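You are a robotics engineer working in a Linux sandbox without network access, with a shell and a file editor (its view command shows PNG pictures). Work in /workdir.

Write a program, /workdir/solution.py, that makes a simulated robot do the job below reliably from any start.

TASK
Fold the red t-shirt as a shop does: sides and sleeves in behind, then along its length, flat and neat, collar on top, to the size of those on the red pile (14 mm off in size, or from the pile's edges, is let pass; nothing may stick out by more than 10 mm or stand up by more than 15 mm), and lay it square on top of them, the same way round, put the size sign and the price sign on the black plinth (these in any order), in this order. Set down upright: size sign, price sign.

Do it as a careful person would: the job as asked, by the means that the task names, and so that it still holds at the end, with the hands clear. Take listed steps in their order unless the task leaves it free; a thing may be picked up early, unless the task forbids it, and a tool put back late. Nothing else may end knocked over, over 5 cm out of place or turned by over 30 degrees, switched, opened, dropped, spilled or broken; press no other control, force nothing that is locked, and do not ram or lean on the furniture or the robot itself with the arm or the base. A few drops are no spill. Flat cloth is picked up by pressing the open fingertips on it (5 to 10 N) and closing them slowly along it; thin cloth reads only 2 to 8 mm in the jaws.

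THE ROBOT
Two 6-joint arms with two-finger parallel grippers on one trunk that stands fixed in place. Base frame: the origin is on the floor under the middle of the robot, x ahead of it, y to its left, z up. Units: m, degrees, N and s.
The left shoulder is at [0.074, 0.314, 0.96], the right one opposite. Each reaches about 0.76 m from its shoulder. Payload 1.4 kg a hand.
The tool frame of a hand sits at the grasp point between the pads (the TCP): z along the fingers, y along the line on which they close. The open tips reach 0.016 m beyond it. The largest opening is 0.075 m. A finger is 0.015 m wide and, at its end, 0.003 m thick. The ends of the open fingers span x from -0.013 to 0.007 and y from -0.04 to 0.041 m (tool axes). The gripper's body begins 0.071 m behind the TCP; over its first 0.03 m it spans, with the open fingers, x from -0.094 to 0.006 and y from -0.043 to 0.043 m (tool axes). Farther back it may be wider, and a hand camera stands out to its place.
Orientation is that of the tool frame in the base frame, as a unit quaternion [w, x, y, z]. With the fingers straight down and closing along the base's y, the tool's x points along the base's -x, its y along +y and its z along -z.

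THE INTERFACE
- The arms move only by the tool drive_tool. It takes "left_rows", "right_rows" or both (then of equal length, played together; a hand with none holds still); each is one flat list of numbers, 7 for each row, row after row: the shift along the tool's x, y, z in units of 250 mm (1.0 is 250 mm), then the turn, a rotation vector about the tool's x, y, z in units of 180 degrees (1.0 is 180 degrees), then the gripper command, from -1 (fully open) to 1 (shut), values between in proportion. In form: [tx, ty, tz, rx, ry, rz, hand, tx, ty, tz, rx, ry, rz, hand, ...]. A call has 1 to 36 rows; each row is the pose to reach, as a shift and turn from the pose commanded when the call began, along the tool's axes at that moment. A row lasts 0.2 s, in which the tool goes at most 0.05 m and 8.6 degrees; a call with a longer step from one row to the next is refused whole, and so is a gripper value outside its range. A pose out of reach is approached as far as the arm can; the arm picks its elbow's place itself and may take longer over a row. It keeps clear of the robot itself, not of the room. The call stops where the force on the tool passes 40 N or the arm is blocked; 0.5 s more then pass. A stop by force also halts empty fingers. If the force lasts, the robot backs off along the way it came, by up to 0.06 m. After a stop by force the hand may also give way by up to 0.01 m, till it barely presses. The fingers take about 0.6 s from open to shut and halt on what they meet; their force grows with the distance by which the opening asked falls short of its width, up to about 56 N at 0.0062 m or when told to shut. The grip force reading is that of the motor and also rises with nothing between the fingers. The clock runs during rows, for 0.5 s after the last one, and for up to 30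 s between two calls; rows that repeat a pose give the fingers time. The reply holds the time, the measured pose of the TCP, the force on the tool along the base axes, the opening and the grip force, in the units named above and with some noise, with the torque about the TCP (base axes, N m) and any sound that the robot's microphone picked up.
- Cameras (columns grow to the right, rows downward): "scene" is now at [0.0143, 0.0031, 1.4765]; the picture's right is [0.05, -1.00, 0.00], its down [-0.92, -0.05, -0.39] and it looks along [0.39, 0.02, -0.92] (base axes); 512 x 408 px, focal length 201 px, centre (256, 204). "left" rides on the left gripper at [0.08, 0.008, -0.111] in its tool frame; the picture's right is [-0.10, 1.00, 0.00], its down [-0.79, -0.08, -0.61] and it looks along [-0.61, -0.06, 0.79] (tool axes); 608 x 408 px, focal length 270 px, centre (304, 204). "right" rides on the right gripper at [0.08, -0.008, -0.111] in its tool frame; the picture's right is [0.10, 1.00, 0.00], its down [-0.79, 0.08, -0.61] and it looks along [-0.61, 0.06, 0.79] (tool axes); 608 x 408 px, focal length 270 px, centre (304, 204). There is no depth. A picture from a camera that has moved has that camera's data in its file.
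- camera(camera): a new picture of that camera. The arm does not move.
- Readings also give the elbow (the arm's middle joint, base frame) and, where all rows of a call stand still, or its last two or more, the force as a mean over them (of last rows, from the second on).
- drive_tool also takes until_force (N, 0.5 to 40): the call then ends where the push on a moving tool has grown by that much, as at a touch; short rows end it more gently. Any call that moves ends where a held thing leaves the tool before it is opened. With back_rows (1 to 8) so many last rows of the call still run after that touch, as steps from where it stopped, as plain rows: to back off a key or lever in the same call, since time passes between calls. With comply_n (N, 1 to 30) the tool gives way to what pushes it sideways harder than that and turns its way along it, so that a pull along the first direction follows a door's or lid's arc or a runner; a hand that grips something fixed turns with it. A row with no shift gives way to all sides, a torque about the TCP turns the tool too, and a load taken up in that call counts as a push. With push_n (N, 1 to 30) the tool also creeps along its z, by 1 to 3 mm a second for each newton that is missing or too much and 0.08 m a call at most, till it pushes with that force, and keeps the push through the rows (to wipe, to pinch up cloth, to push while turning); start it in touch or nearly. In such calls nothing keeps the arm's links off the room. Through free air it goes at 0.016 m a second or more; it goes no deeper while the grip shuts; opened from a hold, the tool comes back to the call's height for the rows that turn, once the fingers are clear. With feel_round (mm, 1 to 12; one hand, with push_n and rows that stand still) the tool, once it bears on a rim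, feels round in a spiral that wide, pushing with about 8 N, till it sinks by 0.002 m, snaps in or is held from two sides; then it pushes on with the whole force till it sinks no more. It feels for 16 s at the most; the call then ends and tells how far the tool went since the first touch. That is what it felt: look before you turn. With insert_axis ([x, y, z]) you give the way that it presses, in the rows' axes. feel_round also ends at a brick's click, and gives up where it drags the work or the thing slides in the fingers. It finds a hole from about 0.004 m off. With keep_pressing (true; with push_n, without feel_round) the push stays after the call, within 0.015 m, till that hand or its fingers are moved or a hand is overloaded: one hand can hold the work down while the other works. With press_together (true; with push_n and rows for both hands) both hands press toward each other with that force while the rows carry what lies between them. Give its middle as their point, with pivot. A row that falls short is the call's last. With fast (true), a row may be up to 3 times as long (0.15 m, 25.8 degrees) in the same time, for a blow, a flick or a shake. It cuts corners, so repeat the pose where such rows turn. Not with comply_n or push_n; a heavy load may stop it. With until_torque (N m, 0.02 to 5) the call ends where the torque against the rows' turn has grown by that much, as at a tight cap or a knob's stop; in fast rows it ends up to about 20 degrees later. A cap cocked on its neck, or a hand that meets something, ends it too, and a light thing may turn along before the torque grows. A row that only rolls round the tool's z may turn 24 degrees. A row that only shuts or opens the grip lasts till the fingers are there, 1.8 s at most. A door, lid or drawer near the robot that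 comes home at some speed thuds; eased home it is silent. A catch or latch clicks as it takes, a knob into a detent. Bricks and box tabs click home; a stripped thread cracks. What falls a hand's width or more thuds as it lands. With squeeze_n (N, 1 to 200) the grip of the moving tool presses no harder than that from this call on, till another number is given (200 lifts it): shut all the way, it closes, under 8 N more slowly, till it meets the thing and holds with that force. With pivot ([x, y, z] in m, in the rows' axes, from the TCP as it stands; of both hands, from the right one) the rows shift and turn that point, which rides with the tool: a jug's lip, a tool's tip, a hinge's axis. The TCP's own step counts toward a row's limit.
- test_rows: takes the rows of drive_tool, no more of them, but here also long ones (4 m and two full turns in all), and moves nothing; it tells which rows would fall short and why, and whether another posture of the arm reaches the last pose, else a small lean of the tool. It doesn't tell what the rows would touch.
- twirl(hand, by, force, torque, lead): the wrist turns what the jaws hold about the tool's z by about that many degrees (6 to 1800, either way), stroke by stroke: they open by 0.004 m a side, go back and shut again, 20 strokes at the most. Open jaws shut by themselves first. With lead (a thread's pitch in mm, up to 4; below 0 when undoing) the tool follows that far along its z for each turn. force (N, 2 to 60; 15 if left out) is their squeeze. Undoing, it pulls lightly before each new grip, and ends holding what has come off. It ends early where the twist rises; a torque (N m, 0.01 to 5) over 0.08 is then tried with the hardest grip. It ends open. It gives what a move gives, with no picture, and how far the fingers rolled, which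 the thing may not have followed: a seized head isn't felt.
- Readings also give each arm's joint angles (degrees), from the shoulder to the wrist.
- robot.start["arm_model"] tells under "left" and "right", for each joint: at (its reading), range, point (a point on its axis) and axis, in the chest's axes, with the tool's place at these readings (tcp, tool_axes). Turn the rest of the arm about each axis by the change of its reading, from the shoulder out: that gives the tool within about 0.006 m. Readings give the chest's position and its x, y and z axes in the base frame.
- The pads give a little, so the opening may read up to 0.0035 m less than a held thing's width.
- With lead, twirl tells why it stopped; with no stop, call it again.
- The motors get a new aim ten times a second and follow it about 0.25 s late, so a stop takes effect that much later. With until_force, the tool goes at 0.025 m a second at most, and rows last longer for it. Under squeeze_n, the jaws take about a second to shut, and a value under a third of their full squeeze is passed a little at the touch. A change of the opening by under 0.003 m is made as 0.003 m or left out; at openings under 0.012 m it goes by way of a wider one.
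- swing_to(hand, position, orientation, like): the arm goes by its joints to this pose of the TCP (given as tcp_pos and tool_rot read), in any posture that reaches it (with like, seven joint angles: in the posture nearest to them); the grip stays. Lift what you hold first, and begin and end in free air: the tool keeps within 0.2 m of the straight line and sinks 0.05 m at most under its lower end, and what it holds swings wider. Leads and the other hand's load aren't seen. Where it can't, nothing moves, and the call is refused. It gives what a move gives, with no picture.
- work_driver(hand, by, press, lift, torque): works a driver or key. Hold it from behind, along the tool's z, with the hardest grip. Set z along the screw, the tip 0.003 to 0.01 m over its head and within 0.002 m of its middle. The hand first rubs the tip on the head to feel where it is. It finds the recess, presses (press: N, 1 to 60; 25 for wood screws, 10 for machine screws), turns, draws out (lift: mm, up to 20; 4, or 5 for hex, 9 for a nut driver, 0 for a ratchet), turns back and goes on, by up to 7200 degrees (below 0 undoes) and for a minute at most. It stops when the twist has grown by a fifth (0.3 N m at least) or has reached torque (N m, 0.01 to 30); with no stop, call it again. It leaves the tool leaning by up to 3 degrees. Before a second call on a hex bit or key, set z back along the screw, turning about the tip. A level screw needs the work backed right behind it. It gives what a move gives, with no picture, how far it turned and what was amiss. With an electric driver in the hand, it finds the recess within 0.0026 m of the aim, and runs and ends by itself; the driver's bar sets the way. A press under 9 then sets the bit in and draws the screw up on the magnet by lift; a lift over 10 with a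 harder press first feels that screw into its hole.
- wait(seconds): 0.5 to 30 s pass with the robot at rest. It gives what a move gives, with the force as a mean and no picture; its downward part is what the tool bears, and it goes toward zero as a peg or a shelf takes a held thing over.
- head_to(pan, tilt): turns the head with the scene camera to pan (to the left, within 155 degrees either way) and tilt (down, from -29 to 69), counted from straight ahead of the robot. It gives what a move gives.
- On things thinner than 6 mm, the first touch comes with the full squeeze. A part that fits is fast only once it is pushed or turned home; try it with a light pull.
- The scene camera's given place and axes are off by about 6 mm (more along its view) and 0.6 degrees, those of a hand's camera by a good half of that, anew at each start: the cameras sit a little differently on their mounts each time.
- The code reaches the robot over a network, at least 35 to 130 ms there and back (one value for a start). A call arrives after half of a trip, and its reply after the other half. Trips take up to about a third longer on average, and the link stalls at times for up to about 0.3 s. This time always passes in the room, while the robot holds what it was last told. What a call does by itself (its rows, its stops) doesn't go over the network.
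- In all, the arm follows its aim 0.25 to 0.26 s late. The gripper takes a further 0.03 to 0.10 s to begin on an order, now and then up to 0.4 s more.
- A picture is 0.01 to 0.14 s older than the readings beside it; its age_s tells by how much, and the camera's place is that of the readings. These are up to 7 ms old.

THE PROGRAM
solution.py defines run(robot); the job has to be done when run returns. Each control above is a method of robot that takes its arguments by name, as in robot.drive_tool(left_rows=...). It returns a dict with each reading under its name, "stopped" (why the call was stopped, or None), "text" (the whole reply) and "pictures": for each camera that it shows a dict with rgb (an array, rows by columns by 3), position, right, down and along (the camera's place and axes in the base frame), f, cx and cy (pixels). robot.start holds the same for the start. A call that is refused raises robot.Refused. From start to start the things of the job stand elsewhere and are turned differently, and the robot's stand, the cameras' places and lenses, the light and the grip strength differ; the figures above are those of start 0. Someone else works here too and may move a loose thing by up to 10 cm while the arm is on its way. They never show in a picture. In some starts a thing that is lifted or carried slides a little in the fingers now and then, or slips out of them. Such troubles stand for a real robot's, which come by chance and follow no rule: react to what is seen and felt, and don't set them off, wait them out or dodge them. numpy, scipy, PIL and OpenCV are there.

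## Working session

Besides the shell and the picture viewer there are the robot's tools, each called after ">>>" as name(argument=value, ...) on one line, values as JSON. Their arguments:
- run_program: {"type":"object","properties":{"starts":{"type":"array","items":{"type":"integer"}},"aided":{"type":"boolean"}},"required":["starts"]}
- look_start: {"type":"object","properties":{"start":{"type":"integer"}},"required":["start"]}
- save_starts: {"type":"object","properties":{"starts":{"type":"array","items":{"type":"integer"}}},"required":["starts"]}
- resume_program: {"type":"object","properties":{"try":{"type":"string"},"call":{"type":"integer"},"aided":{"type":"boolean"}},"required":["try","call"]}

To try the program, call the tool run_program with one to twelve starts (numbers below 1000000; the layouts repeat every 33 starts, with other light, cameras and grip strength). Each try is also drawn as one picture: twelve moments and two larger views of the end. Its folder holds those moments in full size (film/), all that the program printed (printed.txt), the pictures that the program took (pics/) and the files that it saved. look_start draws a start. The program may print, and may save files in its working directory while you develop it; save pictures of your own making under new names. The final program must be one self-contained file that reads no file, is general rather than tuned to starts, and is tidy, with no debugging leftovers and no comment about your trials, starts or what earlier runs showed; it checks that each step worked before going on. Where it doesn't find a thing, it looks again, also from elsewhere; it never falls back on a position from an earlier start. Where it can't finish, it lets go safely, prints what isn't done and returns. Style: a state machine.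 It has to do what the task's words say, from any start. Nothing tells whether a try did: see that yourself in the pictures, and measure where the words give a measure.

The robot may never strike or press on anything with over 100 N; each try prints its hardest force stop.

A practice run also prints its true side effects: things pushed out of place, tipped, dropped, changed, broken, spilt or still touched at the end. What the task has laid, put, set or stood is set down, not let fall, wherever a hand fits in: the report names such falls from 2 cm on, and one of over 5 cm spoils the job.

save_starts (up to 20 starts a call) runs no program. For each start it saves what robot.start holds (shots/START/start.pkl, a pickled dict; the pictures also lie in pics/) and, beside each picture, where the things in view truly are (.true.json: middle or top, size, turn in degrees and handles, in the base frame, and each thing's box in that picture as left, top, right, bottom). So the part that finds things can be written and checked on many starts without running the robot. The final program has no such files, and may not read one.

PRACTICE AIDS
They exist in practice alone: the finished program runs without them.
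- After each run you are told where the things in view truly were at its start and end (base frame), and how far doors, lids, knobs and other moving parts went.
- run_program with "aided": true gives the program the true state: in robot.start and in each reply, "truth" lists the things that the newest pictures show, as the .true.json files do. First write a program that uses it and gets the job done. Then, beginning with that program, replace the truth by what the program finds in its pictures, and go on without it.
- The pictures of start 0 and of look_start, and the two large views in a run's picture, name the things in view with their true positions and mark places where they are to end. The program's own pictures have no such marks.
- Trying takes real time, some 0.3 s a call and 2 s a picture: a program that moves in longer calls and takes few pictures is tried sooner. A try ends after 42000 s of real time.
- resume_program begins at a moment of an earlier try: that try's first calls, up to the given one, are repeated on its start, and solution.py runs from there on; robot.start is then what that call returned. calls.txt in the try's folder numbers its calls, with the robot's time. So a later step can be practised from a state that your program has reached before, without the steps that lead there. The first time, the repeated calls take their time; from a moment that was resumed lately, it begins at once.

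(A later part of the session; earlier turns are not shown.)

```bash
cd /workdir; cat src/c_cal.py src/d_arms.py
```

```text
# ---------------------------------------------------------------- calibration

ARM_MEAN = np.r_[0, -0.02, 0.005, 0, 0, 0, 0.014, 0.004, 0.008, 0.003, 0, 0, 0]
ARM_SPREAD = np.r_[0.012, 0.012, 0.012, 0.04, 0.04, 0.06, 0.006, 0.005, 0.005, 0.003, 0.003, 0.003, 0.006]
MOUNT_SPREAD = np.r_[0.004, 0.004, 0.006, 0.006, 0.006, 0.006]
HAND_CAMERA = vec(0.08, 0, -0.111)
FINGER_ENDS = np.array([(0.006, -0.039, 0.0155), (0.006, 0.039, 0.0155)])


def mount_model(view, about):
    """How a camera's shift and turn on its mount move the view, as a shift of `about` and a turn."""
    return np.block([[view.axes, np.cross(view.axes.T, about - view.origin).T], [np.zeros((3, 3)), view.axes]])


def survey_poses(hand, shirt, count):
    """Poses from which the hand's camera sees the shirt, chosen to show the arm's errors best."""
    rng = np.random.default_rng(0)
    candidates = []
    for _ in range(1500):
        rot = attitude(rng.uniform(-130, 130), rng.uniform(-15, 45), rng.uniform(-30, 30))
        aim = shirt.at(rng.uniform(0.08, 0.22), rng.uniform(-0.06, 0.06))
        pos = aim - rot @ (vec(-0.35, 0, 0.94) * rng.uniform(0.2, 0.34) + HAND_CAMERA)
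        posture = Posture(hand, pos, rot)
        if posture.reachable(0.02) and pos[2] > TABLE + 0.12 and min(pos[0], posture.cuff[0]) > 0.24:
            candidates.append((posture, posture.error_model() / vec(2, 2, 2, 8, 8, 8)[:, None] * 1000))
    if len(candidates) < count:
        raise Failed(f"the {hand} hand can't get a view of the t-shirt")
    known, chosen = np.diag(ARM_SPREAD**-2), []
    for _ in range(count):
        gains = [np.linalg.slogdet(known + model.T @ model)[1] for _, model in candidates]
        posture, model = candidates.pop(int(np.argmax(gains)))
        known += model.T @ model
        chosen.append(posture)
    return sorted(chosen, key=lambda posture: posture.joints[5] * -SIGN[hand])


def find_finger_ends(views, expected):
    """The pixels of the open fingers' ends: the top of what stays dark in all the views."""
    still = np.percentile([view.rgb.max(-1) for view in views], 85, axis=0)
    found = []
    for column, row in np.round(expected).astype(int):
        patch = still[row - 30:row + 40, column - 25:column + 26]
        labels, _ = ndimage.label(patch < (patch.min() + np.median(patch[:10])) / 2)
        rows, columns = np.nonzero(labels == np.bincount(labels[labels > 0]).argmax())
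        found.append((column - 25 + columns[rows <= rows.min() + 1].mean(), row - 30 + rows.min() - 0.5))
    return np.array(found)


class Calibration:
    """Where hands and cameras truly are, given the readings."""

    def __init__(self):
        self.arm = {hand: ARM_MEAN.copy() for hand in HANDS}
        self.mount = {camera: np.zeros(6) for camera in HANDS + ("scene",)}

    def error(self, hand, pos, rot):
        return Posture(hand, pos, rot).error_model() @ self.arm[hand]

    def to_true(self, hand, pos, rot):
        error = self.error(hand, pos, rot)
        return pos + error[:3], exp_turn(error[3:]) @ rot

    def to_read(self, hand, pos, rot):
        read = pos, rot
        for _ in range(3):
            error = self.error(hand, *read)
            read = pos - error[:3], exp_turn(-error[3:]) @ rot
        return read

    def view(self, camera, view, pose):
        if camera == "scene":
            return view.corrected(self.mount[camera])
        return view.corrected(self.mount[camera], self.error(camera, *pose), pose[0])

    def fit(self, shots, shirt):
        """Adjusts all errors till every shot (camera, view, pose) shows the open shirt in one place.

        Gives the shirt's frame and the share of each shot's edge points that fit.
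        """
        blocks = [self.arm["left"], self.mount["left"], self.arm["right"], self.mount["right"], self.mount["scene"]]
        columns = {"left": np.arange(19), "right": np.arange(19, 38), "scene": np.arange(38, 44)}
        mean = np.r_[ARM_MEAN, np.zeros(6), ARM_MEAN, np.zeros(12)]
        spread = np.r_[ARM_SPREAD, MOUNT_SPREAD, ARM_SPREAD, MOUNT_SPREAD, 0.015, 0.015, 0.02, 0.012, 0.012, 0.012]
        edges = [view.cloth_edges() for _, view, _ in shots]
        edges = [e[::len(e) // 250 + 1] for e in edges]
        fingers = {}
        for hand in HANDS:
            own = [shot for shot in shots if shot[0] == hand]
            _, view, (pos, rot) = own[0]
            ends = pos + FINGER_ENDS @ rot.T
            fingers[hand] = view, ends, find_finger_ends([shot[1] for shot in own], view.project(ends))

        for scale in (20, 15, 10, 6, 4, 2, 1.5, 1, 0.7, 0.7, 0.7, 0.7):
            normal = np.diag(np.r_[spread**-2, 1, 1, 1])
            pull = np.r_[(mean - np.concatenate(blocks)) / spread**2, 0, 0, 0]
            shares = []
            for (camera, raw, pose), pixels in zip(shots, edges):
                view = self.view(camera, raw, pose)
                points = view.lift(pixels, CLOTH)
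                local = shirt.local(points)
                offset, outward, distance = polygon_offsets(local, SHIRT)
                rays = points - view.origin
                slope = outward @ shirt.axes[:, :2].T
                slope[:, 2] = -(slope * rays).sum(1) / rays[:, 2]
                about = view.origin if pose is None else pose[0]
                model = mount_model(view, about)
                if pose is not None:
                    model = np.hstack([Posture(camera, *pose).error_model(), model])
                rows = np.zeros((len(points), 47))
                rows[:, columns[camera]] = np.hstack([slope, np.cross(points - about, slope)]) @ model
                rows[:, 44:] = np.column_stack([-outward, outward[:, 0] * local[:, 1] - outward[:, 1] * local[:, 0]])
                per_metre = view.focal / (rays @ view.axes[:, 2]) / np.linalg.norm(slope, axis=1)
                near = (distance < 0.04) & off_cuffs(local)
                weight = 0.1 * near * per_metre**2 / (1 + (offset * per_metre / scale) ** 2)
                normal += rows.T @ (rows * weight[:, None])
                pull -= rows.T @ (weight * offset)
                shares.append((distance < 0.004).sum() / max(near.sum(), 30))
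            for hand, (raw, ends, pixels) in fingers.items():
                miss = (raw.corrected(self.mount[hand]).project(ends) - pixels).ravel()
                rows = np.zeros((4, 47))
                for k, nudge in enumerate(np.eye(6) * 1e-4):
                    nudged = (raw.corrected(self.mount[hand] + nudge).project(ends) - pixels).ravel()
                    rows[:, columns[hand][13 + k]] = (nudged - miss) / 1e-4
                weight = 1 / (1 + (np.abs(miss).max() / (3 * scale + 3)) ** 2)
                normal += weight * rows.T @ rows
                pull -= weight * rows.T @ miss
            step = np.linalg.solve(normal, pull)
            for block, change in zip(blocks, np.split(step, (13, 19, 32, 38, 44))):
                block += change
            shirt = shirt.moved(step[44], step[45], np.degrees(step[46]))
        return shirt, np.array(shares)


# ---------------------------------------------------------------- arms

ROW_SECONDS, ROW_SHIFT, ROW_TURN, MAX_ROWS = 0.2, 0.045, 7.5, 36
PARK = vec(65, 15, 85, 78, 0, 0)


class Arms:
    """Moves the fingertips in the calibrated frame."""

    def __init__(self, robot):
        self.robot = robot
        self.calibration = Calibration()
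        self.reading = robot.wait(seconds=0.5)
        self.aim = {hand: self.read_pose(hand) for hand in HANDS}
        self.opening = {hand: self.width(hand) for hand in HANDS}

    def read_pose(self, hand):
        w, x, y, z = self.reading[hand + "_tool_rot"]
        return np.array(self.reading[hand + "_tcp_pos"], float), Rotation.from_quat([x, y, z, w]).as_matrix()

    def width(self, hand):
        return self.reading[hand + "_gripper_width"]

    def tip(self, hand, pose=None):
        """Where the fingertips are, and the tool's attitude."""
        pos, rot = self.calibration.to_true(hand, *(pose or self.read_pose(hand)))
        return pos + rot @ TIP, rot

    def target(self, hand):
        """Where the fingertips were last sent."""
        return self.tip(hand, self.aim[hand])

    def shot(self, camera):
        view = View(self.robot.camera(camera=camera)["pictures"][camera])
        return camera, view, None if camera == "scene" else self.read_pose(camera)

    def look(self, camera):
        return self.calibration.view(*self.shot(camera))

    def turn_head(self, pan, tilt):
        self.reading = self.robot.head_to(pan=pan, tilt=tilt)

    def play(self, rows, **options):
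        """Plays each hand's rows of (position, attitude, opening), given as the readings count them."""
        for first in range(0, len(next(iter(rows.values()))), MAX_ROWS):
            arguments = {}
            for hand, own in rows.items():
                part, (start, axes) = own[first:first + MAX_ROWS], self.aim[hand]
                arguments[hand + "_rows"] = np.concatenate(
                    [np.r_[(pos - start) @ axes / 0.25, log_turn(axes.T @ rot) / np.pi,
                           np.clip(1 - 2 * opening / FULL_OPEN, -1, 1)] for pos, rot, opening in part]).tolist()
                self.aim[hand], self.opening[hand] = part[-1][:2], part[-1][2]
            self.reading = self.robot.drive_tool(**arguments, **options)
            if self.reading["stopped"] or not all(self.arrived(hand) for hand in rows):
                self.aim.update({hand: self.read_pose(hand) for hand in rows})
                return False
        return True

    def arrived(self, hand):
        """Whether the hand is near its aim, after some time to catch up."""
        for _ in range(3):
            (pos, rot), (aim, axes) = self.read_pose(hand), self.aim[hand]
            if np.linalg.norm(pos - aim) < 0.02 and np.linalg.norm(log_turn(rot.T @ axes)) < 0.12:
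                return True
            self.reading = self.robot.wait(seconds=0.5)
        return False

    def follow(self, paths, opening=None, speed=0.15, **options):
        """Takes each hand's fingertips straight through poses of (tip, attitude); the opening changes on the way."""
        stations = {hand: [self.aim[hand]] + [self.calibration.to_read(hand, tip - rot @ TIP, rot) for tip, rot in path]
                    for hand, path in paths.items()}
        legs = {hand: [(pos, rot, to - pos, log_turn(rot.T @ to_rot)) for (pos, rot), (to, to_rot) in zip(own, own[1:])]
                for hand, own in stations.items()}
        counts = np.ceil(np.max([[max(np.linalg.norm(shift) / min(speed * ROW_SECONDS, ROW_SHIFT),
                                      np.degrees(np.linalg.norm(twist)) / ROW_TURN, 1) for _, _, shift, twist in own]
                                 for own in legs.values()], axis=0))
        rows = {}
        for hand, own in legs.items():
            poses = [(pos + shift * f, rot @ exp_turn(twist * f))
                     for (pos, rot, shift, twist), count in zip(own, counts) for f in np.arange(1, count + 1) / count]
            first = self.opening[hand]
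            openings = np.linspace(first, first if opening is None else opening, len(poses) + 1)[1:]
            rows[hand] = [(*pose, width) for pose, width in zip(poses, openings)]
        return self.play(rows, **options)

    def move(self, hand, tip, rot=None, **options):
        return self.follow({hand: [(tip, self.target(hand)[1] if rot is None else rot)]}, **options)

    def shift(self, steps, **options):
        """Moves each hand by its step, leaning it where the arm is too short."""
        paths = {}
        for hand, step in steps.items():
            tip, rot = self.target(hand)
            tips = [tip + step * f for f in np.linspace(0, 1, int(np.linalg.norm(step) / 0.03) + 2)[1:]]
            paths[hand] = [(t, lean_to_reach(hand, t, rot)) for t in tips]
        longest = max(map(len, paths.values()))
        return self.follow({hand: path + path[-1:] * (longest - len(path)) for hand, path in paths.items()}, **options)

    def trim(self, hand, tip, within=0.0015, **options):
        """Takes out what the soft joints fall short of `tip`."""
        for _ in range(3):
            miss = tip - self.tip(hand)[0]
            if np.linalg.norm(miss) < within:
                break
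            self.move(hand, self.target(hand)[0] + np.clip(miss, -0.006, 0.006), **options)

    def bear_down(self, hands, force):
        """Presses on the table with about this force, which follows from how far the soft arm gives."""
        for _ in range(3):
            steps = {}
            for hand in hands:
                tip, aim = self.tip(hand)[0], self.target(hand)[0]
                stiffness = np.interp(np.linalg.norm((tip - arm_base(hand))[:2]), (0.35, 0.6), (2300, 900))
                steps[hand] = np.clip(tip[2] - aim[2] - force / stiffness, -0.005, 0.005)
            if max(map(abs, steps.values())) < 0.0015:
                break
            self.follow({hand: [(self.target(hand)[0] + step * UP, self.target(hand)[1])]
                         for hand, step in steps.items()})

    def grip(self, hands, opening, rows=1, **options):
        return self.play({hand: [(*self.aim[hand], opening)] * rows for hand in hands}, **options)

    def height(self, hand):
        return self.tip(hand)[0][2] - TABLE

    def rise(self, hands, height, **options):
        """Lifts the fingertips to `height` over the table."""
        return self.shift({hand: UP * max(height - self.height(hand), 0) for hand in hands}, **options)

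    def swing(self, hand, joints, opening=None):
        """Goes to a posture by the joints, keeping above the things on the table."""
        start = Posture(hand, *self.aim[hand]).joints
        ends = [self.aim[hand][0][2], forward(hand, joints)[0][2]]
        for count in range(2, 200):
            fractions = np.linspace(0, 1, count)
            poses = []
            for f in (fractions + 0.5 - 0.5 * np.cos(np.pi * fractions)) / 2:
                posture = start + (joints - start) * f
                while forward(hand, posture)[0][2] < min(min(ends) + 0.1 * np.sin(np.pi * f), TABLE + 0.16) - 0.002:
                    posture[1] -= 0.25
                poses.append(forward(hand, posture))
            if all(np.linalg.norm(a[0] - b[0]) < ROW_SHIFT and np.degrees(np.linalg.norm(log_turn(a[1].T @ b[1])))
                   < ROW_TURN for a, b in zip(poses, poses[1:])):
                break
        opening = self.opening[hand] if opening is None else opening
        if not self.play({hand: [(*pose, opening) for pose in poses[1:]]}):
            raise Failed(f"the {hand} arm was stopped on its way")

    def travel(self, hand, tip, rot, opening=None):
        posture = Posture(hand, *self.calibration.to_read(hand, tip - rot @ TIP, rot))
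        if not posture.reachable(0.005):
            raise Failed(f"the {hand} hand can't reach {np.round(tip, 2)}")
        self.swing(hand, posture.joints, opening)

    def park(self, hand):
        self.swing(hand, PARK * (SIGN[hand], 1, 1, 1, 1, 1))
```

```bash
cd /workdir; cat src/e_cloth.py
```

```text
# ---------------------------------------------------------------- handling cloth

PINCH_OPENING, PINCH_FORCE = 0.03, 10
HOLDS_CLOTH = 0.001  # the jaws read more than this with cloth between them


def holding(arms, hands):
    return all(arms.width(hand) > HOLDS_CLOTH for hand in hands)


def pinch(arms, grips, opening=PINCH_OPENING):
    """Sets one fingertip on the cloth and one beside its edge, and draws the outer one to the inner one.

    Each hand's grip is a point on the edge, the direction into the cloth and the hand's attitude.
    """
    middles = {hand: edge + inward * (opening / 2 - 0.004) for hand, (edge, inward, _) in grips.items()}
    for hand, (_, _, rot) in grips.items():
        arms.travel(hand, middles[hand] + 0.05 * UP, rot, opening)
    for height, speed in ((0.008, 0.08), (-0.001, 0.03)):
        arms.follow({hand: [(middles[hand] + height * UP, rot)] for hand, (_, _, rot) in grips.items()}, speed=speed)
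    arms.bear_down(list(grips), PINCH_FORCE)
    arms.play({hand: [(arms.aim[hand][0] + inward * opening / 2 * min(1.2 * shut, 1), arms.aim[hand][1],
                       opening * (1 - shut)) for shut in (0.18, 0.36, 0.54, 0.7, 1, 1)]
               for hand, (_, inward, _) in grips.items()})
    if not holding(arms, grips):
        raise Failed("the fingers did not catch the cloth")


def carry(arms, paths, speed):
    if not arms.follow(paths, speed=speed) or not holding(arms, paths):
        raise Failed("the cloth did not come along")


def smooth_out(arms, hands, direction, height, stroke):
    """Lets go and brushes on over the cloth, which lays the pinched edge flat."""
    arms.shift({hand: UP * (height - arms.height(hand)) for hand in hands}, opening=PINCH_OPENING)
    for _ in range(2):
        arms.shift({hand: UP * np.clip(height - arms.height(hand), -0.004, 0.004) + direction * stroke / 2
                    for hand in hands}, speed=0.06)
    arms.rise(hands, height + 0.07)


def press_and_drag(arms, holds, frames, opening=0.04, depth=0.003, above=0.025):
    """Presses the open fingertips on the cloth and slides it over the table through the frames.

    Each hand's hold is a place and a heading in those frames.
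    """
    paths = {hand: [] for hand in holds}
    for frame, (hand, (u, v, heading)) in itertools.product(frames, holds.items()):
        tip = frame.at(u, v, -depth)
        rot = lean_to_reach(hand, tip + 0.01 * UP, attitude(frame.yaw + heading), slack=0.018)
        paths[hand].append((tip + UP * abs(rot[2, 1]) * opening / 2, rot))

    def over_start(hand, height):
        tip, rot = paths[hand][0]
        return tip + height * UP, lean_to_reach(hand, tip + height * UP, rot, slack=0.016)

    for hand in sorted(holds, key=lambda hand: paths[hand][0][0][0]):
        if np.linalg.norm(arms.tip(hand)[0] - paths[hand][0][0]) > 0.15:
            arms.travel(hand, *over_start(hand, above + 0.045), opening)
    for height, speed in ((above + 0.045, 0.1), (above, 0.08), (0, 0.04)):
        arms.follow({hand: [over_start(hand, height)] for hand in holds}, speed=speed)
    if not arms.follow({hand: path[1:] for hand, path in paths.items()}, speed=0.07):
        raise Failed("the hands were stopped while sliding the t-shirt")
    arms.rise(list(holds), above + 0.045)


# ---------------------------------------------------------------- the folds

CUFF_SLANT = bearing(CUFF_TOP - CUFF_LOW)
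CORNER_FOLD = {"left": 0.075, "right": 0.073}  # how far from the shirt's middle the side folds are laid
SLEEVE_FOLD = {"left": 0.075, "right": 0.071}
CUFF_SHARE, SLEEVE_SHIFT = 0.7, (0.006, 0.018)
LENGTH_FOLD, COLLAR_LEAD = 0.176, -0.006  # where the cross fold is laid, and how far short the shoulders are set down
STRIP_LENGTH = STRIP[:, 0].max()
HEM_REACH = 0.6  # the farthest x to which the hands can bring the shoulders
SLIDE_OPENING, SLIDE_LIFT, SLIDE_GRIP, SLIDE_OVER = 0.042, 0.068, -0.008, 0.016


def flap_path(arms, hand, shirt, goal, top, headings, count):
    """The arc on which the hand turns a pinched flap over to the goal, given as for the shirt's left side."""
    sign = SIGN[hand]
    start = shirt.local(arms.tip(hand)[0]) * (1, sign)
    tilt, path = np.degrees(np.arccos(-arms.target(hand)[1][2, 2])), []
    for share in np.linspace(0, 1, count + 1)[1:]:
        over = (1 - np.cos(np.pi * share)) / 2
        u, v = start + (goal - start) * (share, over)
        tip = shirt.at(u, sign * v, top * np.sin(np.pi * share) + 0.017 * share)
        yaw = shirt.yaw + sign * np.interp(over, (0, 1), headings)
        tilt = max(tilt, least_tilt(hand, tip, yaw, 0.016 + 0.004 * share))
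        path.append((tip, attitude(yaw, tilt)))
    return path


def fold_corner(arms, hand, shirt):
    """Turns the corner of the hem over, which begins the side fold."""
    sign, fold, rot = SIGN[hand], CORNER_FOLD[hand], attitude(shirt.yaw)
    inward = -sign * rot[:, 1]
    pinch(arms, {hand: (shirt.at(0.022, sign * HEM_CORNER[1]), inward, rot)})
    u, v = shirt.local(arms.tip(hand)[0]) * (1, sign)
    carry(arms, {hand: flap_path(arms, hand, shirt, vec(u, 2 * fold - v), 0.6 * (v - fold), (0, 0), 8)}, 0.08)
    smooth_out(arms, (hand,), inward, 0.011, 0.03)


def find_sleeve(view, shirt, sign):
    """The frame in which the open shirt's outline fits one sleeve, which may have swung about its shoulder."""
    points = view.lift(view.cloth_edges(), CLOTH)
    u, v = (shirt.local(points) * (1, sign)).T
    points, shoulder = points[(u > 0.12) & (np.abs(v - 0.19) < 0.07)], SHOULDER * (1, sign)
    fits = [fit_outline(points, shirt.moved(*shoulder, sign * swing).moved(*-shoulder), SHIRT,
                        lambda local: (sign * local[:, 1] > 0.148) & (local[:, 0] > 0.18), (0.01, 0.005, 0.002))
            for swing in (0, 10, 20)]
    sleeve, count = max(fits, key=lambda fit: fit[1])
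    if count < 25:
        raise Failed("the sleeve does not lie open")
    return sleeve


def fold_sleeve(arms, hand, shirt, sleeve):
    """Turns the sleeve and the rest of its side over."""
    sign, fold = SIGN[hand], SLEEVE_FOLD[hand]
    cuff = sleeve.at(*(CUFF_LOW + CUFF_SHARE * (CUFF_TOP - CUFF_LOW)) * (1, sign))
    far = np.linalg.norm((cuff - arm_base(hand))[:2])
    yaw = sleeve.yaw + sign * (CUFF_SLANT - np.interp(far, (0.5, 0.56), (0, 20)))
    inward = -sign * attitude(yaw)[:, 1]
    tilt = max(least_tilt(hand, cuff + step, yaw) for step in (0.05 * UP, PINCH_OPENING * inward - 0.01 * UP))
    pinch(arms, {hand: (cuff, inward, attitude(yaw, tilt))})
    u, v = sleeve.local(arms.tip(hand)[0]) * (1, sign)
    headings = (sign * (yaw - shirt.yaw), -CUFF_SLANT)
    path = flap_path(arms, hand, shirt, vec(u, 2 * fold - v) + SLEEVE_SHIFT, 0.55 * (v - fold), headings, 12)
    carry(arms, {hand: path}, 0.1)
    smooth_out(arms, (hand,), -sign * path[-1][1][:, 1], 0.013 if hand == "left" else 0.016, 0.05)


def side_profile(view, shirt, sign):
    """How far a folded side lies from the shirt's middle, at places from the hem to the shoulder."""
    u, v = (shirt.local(view.lift(view.cloth_edges(), FOLD_EDGE)) * (1, sign)).T
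    bands = [v[(np.abs(u - along) < 0.012) & (v > 0.03) & (v < 0.24)] for along in np.arange(0.03, 0.3, 0.05)]
    if min(map(len, bands)) < 2:
        raise Failed("a side of the t-shirt is hidden")
    return np.array([np.median(band) for band in bands])


def turn_strip(arms, strip, goal):
    """Turns the strip round to the left, in two quarter turns."""
    start, end = strip.moved(STRIP_LENGTH / 2, 0), goal.moved(STRIP_LENGTH / 2, 0)
    middle, beyond = start.towards(end, 0.5), end.moved(0, 0, 6)
    press_and_drag(arms, {"left": (0.115, 0.02, -15), "right": (-0.115, -0.02, -60)}, start.way_to(middle))
    press_and_drag(arms, {"left": (0.115, -0.025, -122), "right": (-0.107, 0.025, -165)},
                   middle.way_to(beyond) + [end])


def shoulder_corner(view, strip, sign):
    points = strip.local(view.lift(view.cloth_edges(), FOLD_EDGE)) * (1, sign)
    points = points[(np.abs(points - (0.32, 0.081)) < (0.06, 0.029)).all(1)]
    if len(points) < 5:
        raise Failed("a shoulder of the t-shirt is hidden")
    outward = points.sum(1)
    return strip.at(*points[outward > outward.max() - 0.003].mean(0) * (1, sign))


def fold_across(arms, view, strip):
    """Takes the strip, whose collar points at the robot, by the shoulders and lays them on the hem.

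    Gives the frame of the package that this makes.
    """
    tilt, headings, grips = 32, (58, 130), {}
    for hand in HANDS:
        yaw = strip.yaw + SIGN[hand] * headings[0]
        rot = attitude(yaw, tilt)
        inward = SIGN[hand] * rot[:, 1]
        corner = shoulder_corner(view, strip, -SIGN[hand])
        grips[hand] = (corner + 0.002 * inward - 0.006 * turn("z", yaw)[:, 0], inward, rot)
    pinch(arms, grips, 0.034)
    held = {hand: strip.local(arms.tip(hand)[0]) - (0, SIGN[hand] * 0.004) for hand in HANDS}
    pull = strip.origin[0] - HEM_REACH
    if pull > 0.005:
        carry(arms, {hand: [(strip.at(u + pull * share, v, z), grips[hand][2]) for share, z in ((0.2, 0.012), (1, 0.025))]
                     for hand, (u, v) in held.items()}, 0.08)
        strip = strip.moved(pull, 0)
    paths = {hand: [] for hand in HANDS}
    for over, (hand, (u, v)) in itertools.product((1 - np.cos(np.linspace(0, np.pi, 17)[1:])) / 2, held.items()):
        height = np.interp(over, (0, 0.03, 0.12, 0.85, 1), (0.02, 0.045, 0.075, 0.075, 0.03))
        tip = strip.at(u + (2 * (LENGTH_FOLD - u) + COLLAR_LEAD) * over, v, height)
        rot = attitude(strip.yaw + SIGN[hand] * np.interp(over, (0, 1), headings), tilt)
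        paths[hand].append((tip, lean_to_reach(hand, tip, rot, slack=0.016)))
    carry(arms, paths, 0.12)
    smooth_out(arms, HANDS, -strip.axes[:, 0], 0.027, 0.035)
    return strip.moved(LENGTH / 2, 0, -180)


def shift_package(arms, package, goal):
    """Slides the package over the table with the right hand, leaning it ahead only so that both fingers bear."""
    frames = package.way_to(goal)
    for tilt, heading in itertools.product(range(0, 46, 3), sorted(range(-90, 91, 10), key=abs)):
        if all(reachable("right", frame.at(SLIDE_GRIP, 0, 0.01), attitude(frame.yaw + heading, tilt), 0.02)
               for frame in frames):
            break
    else:
        raise Failed("the right hand can't reach the folded t-shirt")
    path = [(frame.at(SLIDE_GRIP, 0, -0.001), attitude(frame.yaw + heading, tilt)) for frame in frames]
    tip, rot = path[0]
    arms.travel("right", tip + 0.08 * UP, lean_to_reach("right", tip + 0.08 * UP, rot, slack=0.016), FULL_OPEN)
    for height, speed in ((0.035, 0.08), (0, 0.04)):
        arms.move("right", tip + height * UP, rot, speed=speed)
    if not arms.follow({"right": path[1:]}, speed=0.07):
        raise Failed("the hand was stopped while sliding the t-shirt")
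    arms.rise(["right"], 0.08)


def slide_onto(arms, view, package, pile):
    """Takes the package, which lies to the left of the pile, by its right side and draws it up onto the pile."""
    hand = "right"
    u, v = package.local(block_edges(view, package, PACKAGE, PACKAGE_TOP)).T
    near_grip = np.abs(u - SLIDE_GRIP) < 0.025
    if min((near_grip & (v < 0)).sum(), (near_grip & (v > 0)).sum()) < 3:
        raise Failed("a side of the folded t-shirt is hidden")
    edge = package.at(SLIDE_GRIP, np.median(v[near_grip & (v < 0)]))
    tilt = least_tilt(hand, edge + 0.05 * UP, package.yaw, 0.02)
    rot = attitude(package.yaw, tilt)
    pinch(arms, {hand: (edge, rot[:, 1], rot)}, SLIDE_OPENING)
    u, v = package.local(arms.tip(hand)[0])

    def pose(frame, across, height):
        tip = frame.at(u, across, height)
        return tip, lean_to_reach(hand, tip, attitude(frame.yaw, tilt), slack=0.018)

    beside = pile.moved(0, WIDTH + 0.01)
    carry(arms, {hand: [pose(package.towards(beside, share), v, 0.012 + (SLIDE_LIFT - 0.012) * share)
                        for share in np.linspace(0, 1, 7)[1:]]}, 0.06)
    carry(arms, {hand: [pose(pile, 0.04, SLIDE_LIFT), pose(pile, v + 0.02, PILE_TOP + 0.022),
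                        pose(pile, v - SLIDE_OVER, PILE_TOP + 0.018)]}, 0.06)
    arms.shift({hand: -0.013 * pile.axes[:, 1]}, opening=PINCH_OPENING, speed=0.02)
    smooth_out(arms, (hand,), -pile.axes[:, 1], PILE_TOP + 0.024, 0.04)
```

```bash
cd /workdir; cat src/f_signs.py src/g_job.py
```

```text
# ---------------------------------------------------------------- handling the signs

SIGN_FOOT = CORNERS * SIGN_SIZE[:2] / 2
SIGN_GRIP, SIGN_CARRY, SIGN_HOVER = 0.013, 0.009, 0.08  # heights: of the fingertips at it, of it when carried, over it
SIGN_SQUEEZE, FULL_SQUEEZE = 30, 200
CAMERA_BOX = HAND_CAMERA + np.array(list(itertools.product((-0.025, 0, 0.025), repeat=3)))


class Block:
    """A thing that stands on the table, or `base` over it."""

    def __init__(self, frame, polygon, top, base=0.0):
        self.frame, self.top, self.base = frame, top, base
        self.outline = hull(frame.world(polygon))


def sign_block(frame, base=0.0):
    return Block(frame, SIGN_FOOT, base + SIGN_SIZE[2], base)


class SignGrip:
    """A grip from above, with the hand turned by `heading` against the sign and leaning ahead by `tilt`."""

    def __init__(self, hand, heading, tilt):
        self.hand, self.heading, self.tilt = hand, heading, tilt
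        self.span = SIGN_SIZE[0] if heading % 180 else SIGN_SIZE[1]
        self.opening = min(self.span + 0.03, FULL_OPEN)

    def pose(self, frame, height):
        rot = attitude(frame.yaw + self.heading, self.tilt)
        return frame.at(0, 0, height + SIGN_GRIP + 0.008) + 0.008 * rot[:, 2], rot

    def possible(self, frame, height, blocks):
        """Whether the hand can be at a sign there, with its fingers and its camera clear of the blocks."""
        tip, rot = self.pose(frame, height)
        if not reachable(self.hand, tip, rot, 0.016):
            return False
        fingers = list(itertools.product((-0.013, 0.007), (-self.opening / 2 - 0.01, self.opening / 2 + 0.01),
                                         (0.016, -0.01, -0.04)))
        points = tip + (np.vstack([fingers, CAMERA_BOX]) - TIP) @ rot.T
        return not any(((inside(points, block.outline) > -0.006) & (points[:, 2] < TABLE + block.top + 0.006)).any()
                       for block in blocks)

    def hover(self, frame, base):
        tip, rot = self.pose(frame, base + SIGN_HOVER - SIGN_GRIP)
        return tip, lean_to_reach(self.hand, tip, rot, most=30)


def sign_route(grip, sign, goal, table, blocks):
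    """Frames and heights for a low way round the blocks; low, so that a sign that slips does not fall far."""
    hand, start = grip.hand, sign.frame

    def unwound(frame):
        radial = bearing(frame.origin - arm_base(hand))
        return Frame(frame.origin, radial + wrap(frame.yaw + grip.heading - radial) - grip.heading)

    start, end = unwound(start), unwound(goal.frame)
    middle = start.towards(end, 0.5)
    detours = sorted(itertools.product(np.arange(-0.15, 0.16, 0.05), repeat=2), key=np.linalg.norm)
    for step in detours:
        via = Frame(middle.origin[:2] + step, middle.yaw)
        route = []
        for frame in start.way_to(via) + via.way_to(end)[1:]:
            foot = hull(frame.world(SIGN_FOOT))
            near = [block.top for block in blocks if gap(foot, block.outline) < 0.035]
            height = SIGN_CARRY + max([0] + [top for top in near if top <= PLINTH_TOP])
            if (inside(foot, table).min() < 0.01 or not grip.possible(frame, height, blocks)
                    or any(block.top > PLINTH_TOP and gap(foot, block.outline) < 0.008 for block in blocks)):
                break
            route.append((frame, height))
        else:
            return route
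    return None


def plan_sign(hand, sign, goals, table, blocks):
    """The easiest grip with which the hand can bring the sign to one of the goals, that goal, and the route."""
    grips = [SignGrip(hand, heading, tilt) for heading in (0, 90, 180, 270) for tilt in range(0, 46, 5)]
    for grip in sorted(grips, key=lambda grip: grip.tilt + (22 if grip.heading % 180 else 0)):
        if grip.possible(sign.frame, sign.base, blocks):
            for goal in [goal for goal in goals if grip.possible(goal.frame, goal.base, blocks)][:4]:
                route = sign_route(grip, sign, goal, table, blocks)
                if route:
                    return grip, goal, route
    raise Failed(f"the {hand} hand has no way to move the sign")


def move_sign(arms, sign, grip, goal, route):
    """From over the sign: takes it, carries it along the route and sets it down."""
    hand = grip.hand
    tip, rot = grip.pose(sign.frame, sign.base)
    arms.move(hand, tip + 0.04 * UP, rot, opening=grip.opening, speed=0.08)
    arms.trim(hand, tip + 0.04 * UP, 0.003)
    if not arms.shift({hand: -0.04 * UP}, speed=0.06):
        raise Failed("the hand was stopped on its way down to the sign")
    arms.grip([hand], 0, 6, squeeze_n=SIGN_SQUEEZE)
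    if abs(arms.width(hand) - grip.span) > 0.006:
        raise Failed("the fingers did not catch the sign")
    held = arms.tip(hand)[0] - tip
    path = [grip.pose(frame, height + held[2]) for frame, height in route]
    arms.move(hand, *path[0], speed=0.05)
    arms.trim(hand, path[0][0], 0.003)
    droop = arms.target(hand)[0][2] - arms.tip(hand)[0][2]
    if (not arms.follow({hand: [(tip + droop * UP, rot) for tip, rot in path[1:]]}, speed=0.12)
            or abs(arms.width(hand) - grip.span) > 0.006):
        raise Failed("the sign did not come along")
    arms.trim(hand, path[-1][0], 0.003)
    for _ in range(3):
        left = arms.tip(hand)[0][2] - grip.pose(goal.frame, goal.base + held[2])[0][2]
        if left < 0.0015:
            break
        arms.shift({hand: -min(left + 0.001, 0.012 if _ == 0 else 0.004) * UP}, speed=0.03)
    arms.follow({hand: [arms.target(hand)] * 4}, opening=grip.opening, squeeze_n=FULL_SQUEEZE)
    arms.rise([hand], goal.base + SIGN_HOVER, speed=0.08)

# ---------------------------------------------------------------- the job

HEAD_POSES = ((-5, 58), (-25, 52), (20, 64))
ATTEMPTS = 4


class Job:
    """A state machine. Each state looks, acts, checks the outcome and gives the next state."""

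    def __init__(self, robot):
        self.robot = robot
        self.arms = Arms(robot)
        self.table = self.edge = self.plinth = self.pile = self.shirt = self.spot = None
        self.sides = list(HANDS)
        self.to_do = ["folding the t-shirt", "laying it on the pile", "putting the signs on the plinth"]

    def run(self):
        state, failures = self.survey, []
        while state:
            try:
                state = state()
            except (Failed, self.robot.Refused) as trouble:
                print(f"{state.__name__}: {trouble}")
                failures.append(state)
                if not self.let_go() or failures.count(state) >= ATTEMPTS:
                    break
        print("Not done: " + ", ".join(self.to_do) if self.to_do else "The job is done.")

    # ------------------------------------------------------------ looking

    def find(self, finder):
        """What the finder makes of a view from the head; it looks again from elsewhere if need be."""
        for attempt, pose in enumerate(HEAD_POSES):
            if attempt:
                self.arms.turn_head(*pose)
            try:
                return finder(self.arms.look("scene"))
            except Failed as trouble:
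                last = trouble
            finally:
                if attempt:
                    self.arms.turn_head(*HEAD_POSES[0])
        raise last

    def find_shirt(self, outline, keep=off_cuffs):
        """Finds the shirt anew by the outline that it should have by now. Gives the view, with the pile left out."""
        def finder(view):
            view = view.without(self.pile, PILE * 1.05, PILE_TOP)
            score, frame = match_outline(view, view.red_mask(), outline, CLOTH, self.shirt.yaw + np.arange(-30, 31, 3))
            if score < 0.6:
                raise Failed("the t-shirt does not have the shape that it should")
            return view, fit_outline(view.lift(view.cloth_edges(), 0.003), frame, outline, keep)[0]

        view, self.shirt = self.find(finder)
        return view

    def find_package(self):
        def finder(view):
            view = view.without(self.pile, PILE * 1.05, PILE_TOP)
            return view, find_block(view, PACKAGE, PACKAGE_TOP, self.shirt)

        view, self.shirt = self.find(finder)
        return view

    def find_pile(self, outline, top):
        self.pile = self.find(lambda view: find_block(view.without(self.shirt, outline, top), PILE, PILE_TOP, self.pile))

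    def locate_sign(self, view, name):
        frame = find_sign(view, self.table, name)
        if inside(self.plinth.local(frame.origin), PLINTH) > -0.02:
            raised = find_sign(view, self.table, name, PLINTH_TOP)
            if inside(self.plinth.local(raised.origin), PLINTH) > 0:
                return sign_block(raised, PLINTH_TOP)
        return sign_block(frame)

    def find_signs(self):
        return {name: self.find(lambda view: self.locate_sign(view, name)) for name in SIGN_NAMES}

    # ------------------------------------------------------------ helpers

    def park(self, hands=HANDS):
        for hand in hands:
            self.arms.park(hand)

    def choose_spot(self):
        """The place for the folding: near the robot, and far enough from the pile for the hands to work."""
        self.spot = Frame((max(self.edge + 0.012, 0.265), max(self.pile.world(PILE)[:, 1].max() + 0.205, 0)), 0)

    def let_go(self):
        """Lowers what is held, opens the hands and takes them away."""
        arms = self.arms
        try:
            for hand in HANDS[::-1]:
                if arms.opening[hand] < HOLDS_CLOTH < arms.width(hand):
                    arms.shift({hand: UP * min(SIGN_GRIP - arms.height(hand), 0)}, until_force=8)
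                arms.grip([hand], max(arms.opening[hand], min(arms.width(hand) + 0.03, FULL_OPEN)), 3,
                          squeeze_n=FULL_SQUEEZE)
                arms.rise([hand], 0.12)
            self.park(sorted(HANDS, key=lambda hand: -arms.tip(hand)[0][0]))
        except (Failed, self.robot.Refused) as trouble:
            print(f"The hands could not be taken away: {trouble}")
            return False
        return True

    def bring_sign(self, hand, name, signs, goals):
        """Takes a sign to one of the goals, with a close look from over it before the grip."""
        blocks = [Block(self.plinth, PLINTH, PLINTH_TOP), Block(self.pile, CORNERS * (LENGTH, WIDTH) / 2, 0.08)]
        blocks += [signs[other] for other in SIGN_NAMES if other != name]
        sign = signs[name]
        for _ in range(4):
            grip, goal, route = plan_sign(hand, sign, goals, self.table, blocks)
            self.arms.travel(hand, *grip.hover(sign.frame, sign.base), grip.opening)
            before, sign = sign.frame, self.locate_sign(self.arms.look(hand), name)
            turned = wrap(sign.frame.yaw - before.yaw, 180)
            sign = sign_block(Frame(sign.frame.origin, before.yaw + turned), sign.base)
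            route = grip.possible(sign.frame, sign.base, blocks) and sign_route(grip, sign, goal, self.table, blocks)
            if route and sign.frame.distance(before) < 0.015 and abs(turned) < 20:
                move_sign(self.arms, sign, grip, goal, route)
                return self.park([hand])
        raise Failed(f"the {name} is not where the hand can take it")

    def free_places(self, xs, ys, yaws, signs, name):
        """Places on the table that are well clear of the other sign."""
        frames = [Frame((x, y), yaw) for x, y, yaw in itertools.product(xs, ys, yaws)]
        return [sign_block(frame) for frame in frames if inside(frame.origin, self.table) > 0.055
                and all(frame.distance(sign.frame) > 0.11 for other, sign in signs.items() if other != name)]

    # ------------------------------------------------------------ states

    def survey(self):
        """Calibrates hands and cameras on the open shirt, and finds the things."""
        arms = self.arms
        arms.calibration = Calibration()
        self.park()
        arms.turn_head(*HEAD_POSES[0])
        shirt = self.find(find_open_shirt)
        shots = [arms.shot("scene")]
        for hand in HANDS:
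            for posture in survey_poses(hand, shirt, 8):
                arms.swing(hand, posture.joints, FULL_OPEN)
                shots.append(arms.shot(hand))
            arms.park(hand)
        if self.find(find_open_shirt).distance(shirt) > 0.004:
            raise Failed("the t-shirt has been moved")
        self.shirt, shares = arms.calibration.fit(shots, shirt)
        if np.median(shares) < 0.7:
            raise Failed("the views of the t-shirt don't agree")
        self.table = self.find(find_table)
        xs = np.arange(0.1, 0.6, 0.002)
        self.edge = xs[np.argmax(inside(np.column_stack([xs, 0 * xs]), self.table) > 0)]
        self.plinth = self.find(lambda view: find_plinth(view, self.table))
        self.find_pile(SHIRT, CLOTH)
        self.choose_spot()
        return self.clear_room

    def clear_room(self):
        """Stands the signs aside where they are in the way of the folding."""
        room = hull(np.vstack([self.shirt.world(SHIRT), self.spot.world(CORNERS * (0.2, 0.225) + (0.17, 0))]))
        signs = self.find_signs()
        in_the_way = [name for name in SIGN_NAMES if gap(signs[name].outline, room) < 0.025]
        if not in_the_way:
            return self.centre_shirt
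        name = max(in_the_way, key=lambda name: signs[name].frame.origin[1])
        goals = self.free_places(np.arange(0.3, 0.6, 0.03), np.arange(0.3, 0.6, 0.03), (0, 90, 180, 270), signs, name)
        goals = sorted((goal for goal in goals if gap(goal.outline, room) > 0.06),
                       key=lambda goal: goal.frame.distance(signs[name].frame) + 0.5 * abs(goal.frame.origin[0] - 0.42))
        self.bring_sign("left", name, signs, goals)
        return self.clear_room

    def centre_shirt(self):
        """Draws the open shirt to where both arms reach all of it."""
        self.find_shirt(SHIRT)
        ahead, aside = self.spot.local(self.shirt.at(0.2, 0)) - (0.2, 0)
        if ahead > 0.025 or abs(aside) > 0.025 or abs(self.shirt.yaw) > 6:
            holds = {hand: (0.04, 0.1 * SIGN[hand], 0) for hand in HANDS}
            press_and_drag(self.arms, holds, self.shirt.way_to(self.spot))
            self.park()
            self.shirt = self.spot
            self.find_shirt(SHIRT)
        return self.fold_hem_corner

    def find_unfolded_part(self):
        """Finds the shirt by the parts that the fold of the present side leaves where they are."""
        sign = SIGN[self.sides[0]]
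        return self.find_shirt(SHIRT if len(self.sides) == 2 else HALF_FOLDED,
                               lambda local: off_cuffs(local) & ((local[:, 0] < 0.004) | (sign * local[:, 1] < 0.045)))

    def fold_hem_corner(self):
        hand = self.sides[0]
        self.find_shirt(SHIRT if len(self.sides) == 2 else HALF_FOLDED)
        fold_corner(self.arms, hand, self.shirt)
        self.park([hand])
        return self.fold_side

    def fold_side(self):
        hand = self.sides[0]
        view = self.find_unfolded_part()
        fold_sleeve(self.arms, hand, self.shirt, find_sleeve(view, self.shirt, SIGN[hand]))
        self.park([hand])
        self.sides.pop(0)
        return self.fold_hem_corner if self.sides else self.turn_round

    def turn_round(self):
        """Turns the collar to the robot, so that it points away after the last fold, as on the pile."""
        self.find_shirt(STRIP)
        goal = self.spot.moved(STRIP_LENGTH - 0.01 * (self.spot.origin[0] > self.edge + 0.03), 0, 180)
        turn_strip(self.arms, self.shirt, goal)
        self.park(HANDS[::-1])
        self.shirt = goal
        return self.fold_length

    def fold_length(self):
        view = self.find_shirt(STRIP)
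        self.shirt = fold_across(self.arms, view, self.shirt)
        self.park()
        self.to_do.pop(0)
        return self.line_up

    def line_up(self):
        """Slides the package to the left of the pile, the same way round."""
        self.find_package()
        self.find_pile(PACKAGE * 1.05, PACKAGE_TOP)
        plinth = self.plinth.world(PLINTH)
        for room in np.arange(0.05, 0.2, 0.01):
            goal = self.pile.moved(0, WIDTH + room)
            if gap(goal.world(PACKAGE), plinth) > 0.01:
                break
        for _ in range(3):
            u, v = goal.local(self.shirt.origin)
            if abs(u) < 0.008 and -0.02 < v < 0.04 and abs(self.shirt.yaw - goal.yaw) < 5:
                break
            shift_package(self.arms, self.shirt, goal)
            self.park(["right"])
            self.shirt = goal
            self.find_package()
        return self.stack

    def stack(self):
        view = self.find_package()
        slide_onto(self.arms, view, self.shirt, self.pile)
        self.park(["right"])
        self.to_do.pop(0)
        return self.place_signs

    def place_signs(self):
        """The left hand brings each sign to the middle of the table, the right one from there to the plinth."""
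        self.plinth = self.find(lambda view: find_plinth(view, self.table))
        signs = self.find_signs()
        waiting = [name for name in SIGN_NAMES if inside(self.plinth.local(signs[name].outline), PLINTH).min() < 0.003]
        if not waiting:
            self.to_do.pop(0)
            return None
        name = min(waiting, key=lambda name: signs[name].frame.origin[1])
        if signs[name].frame.origin[1] > 0.06:
            xs = min(self.plinth.origin[0], 0.39) + vec(0, 0.04, 0.08)
            self.bring_sign("left", name, signs, self.free_places(xs, (0, 0.04), (0, 180, 90, 270), signs, name))
        else:
            frames = [self.plinth.moved(0, v, yaw) for v in (-0.043, 0.043) for yaw in (-90, 90)]
            goals = [sign_block(frame, PLINTH_TOP) for frame in frames
                     if all(frame.distance(signs[other].frame) > 0.065 for other in SIGN_NAMES if other != name)]
            self.bring_sign("right", name, signs, goals)
        return self.place_signs


def run(robot):
    Job(robot).run()
```

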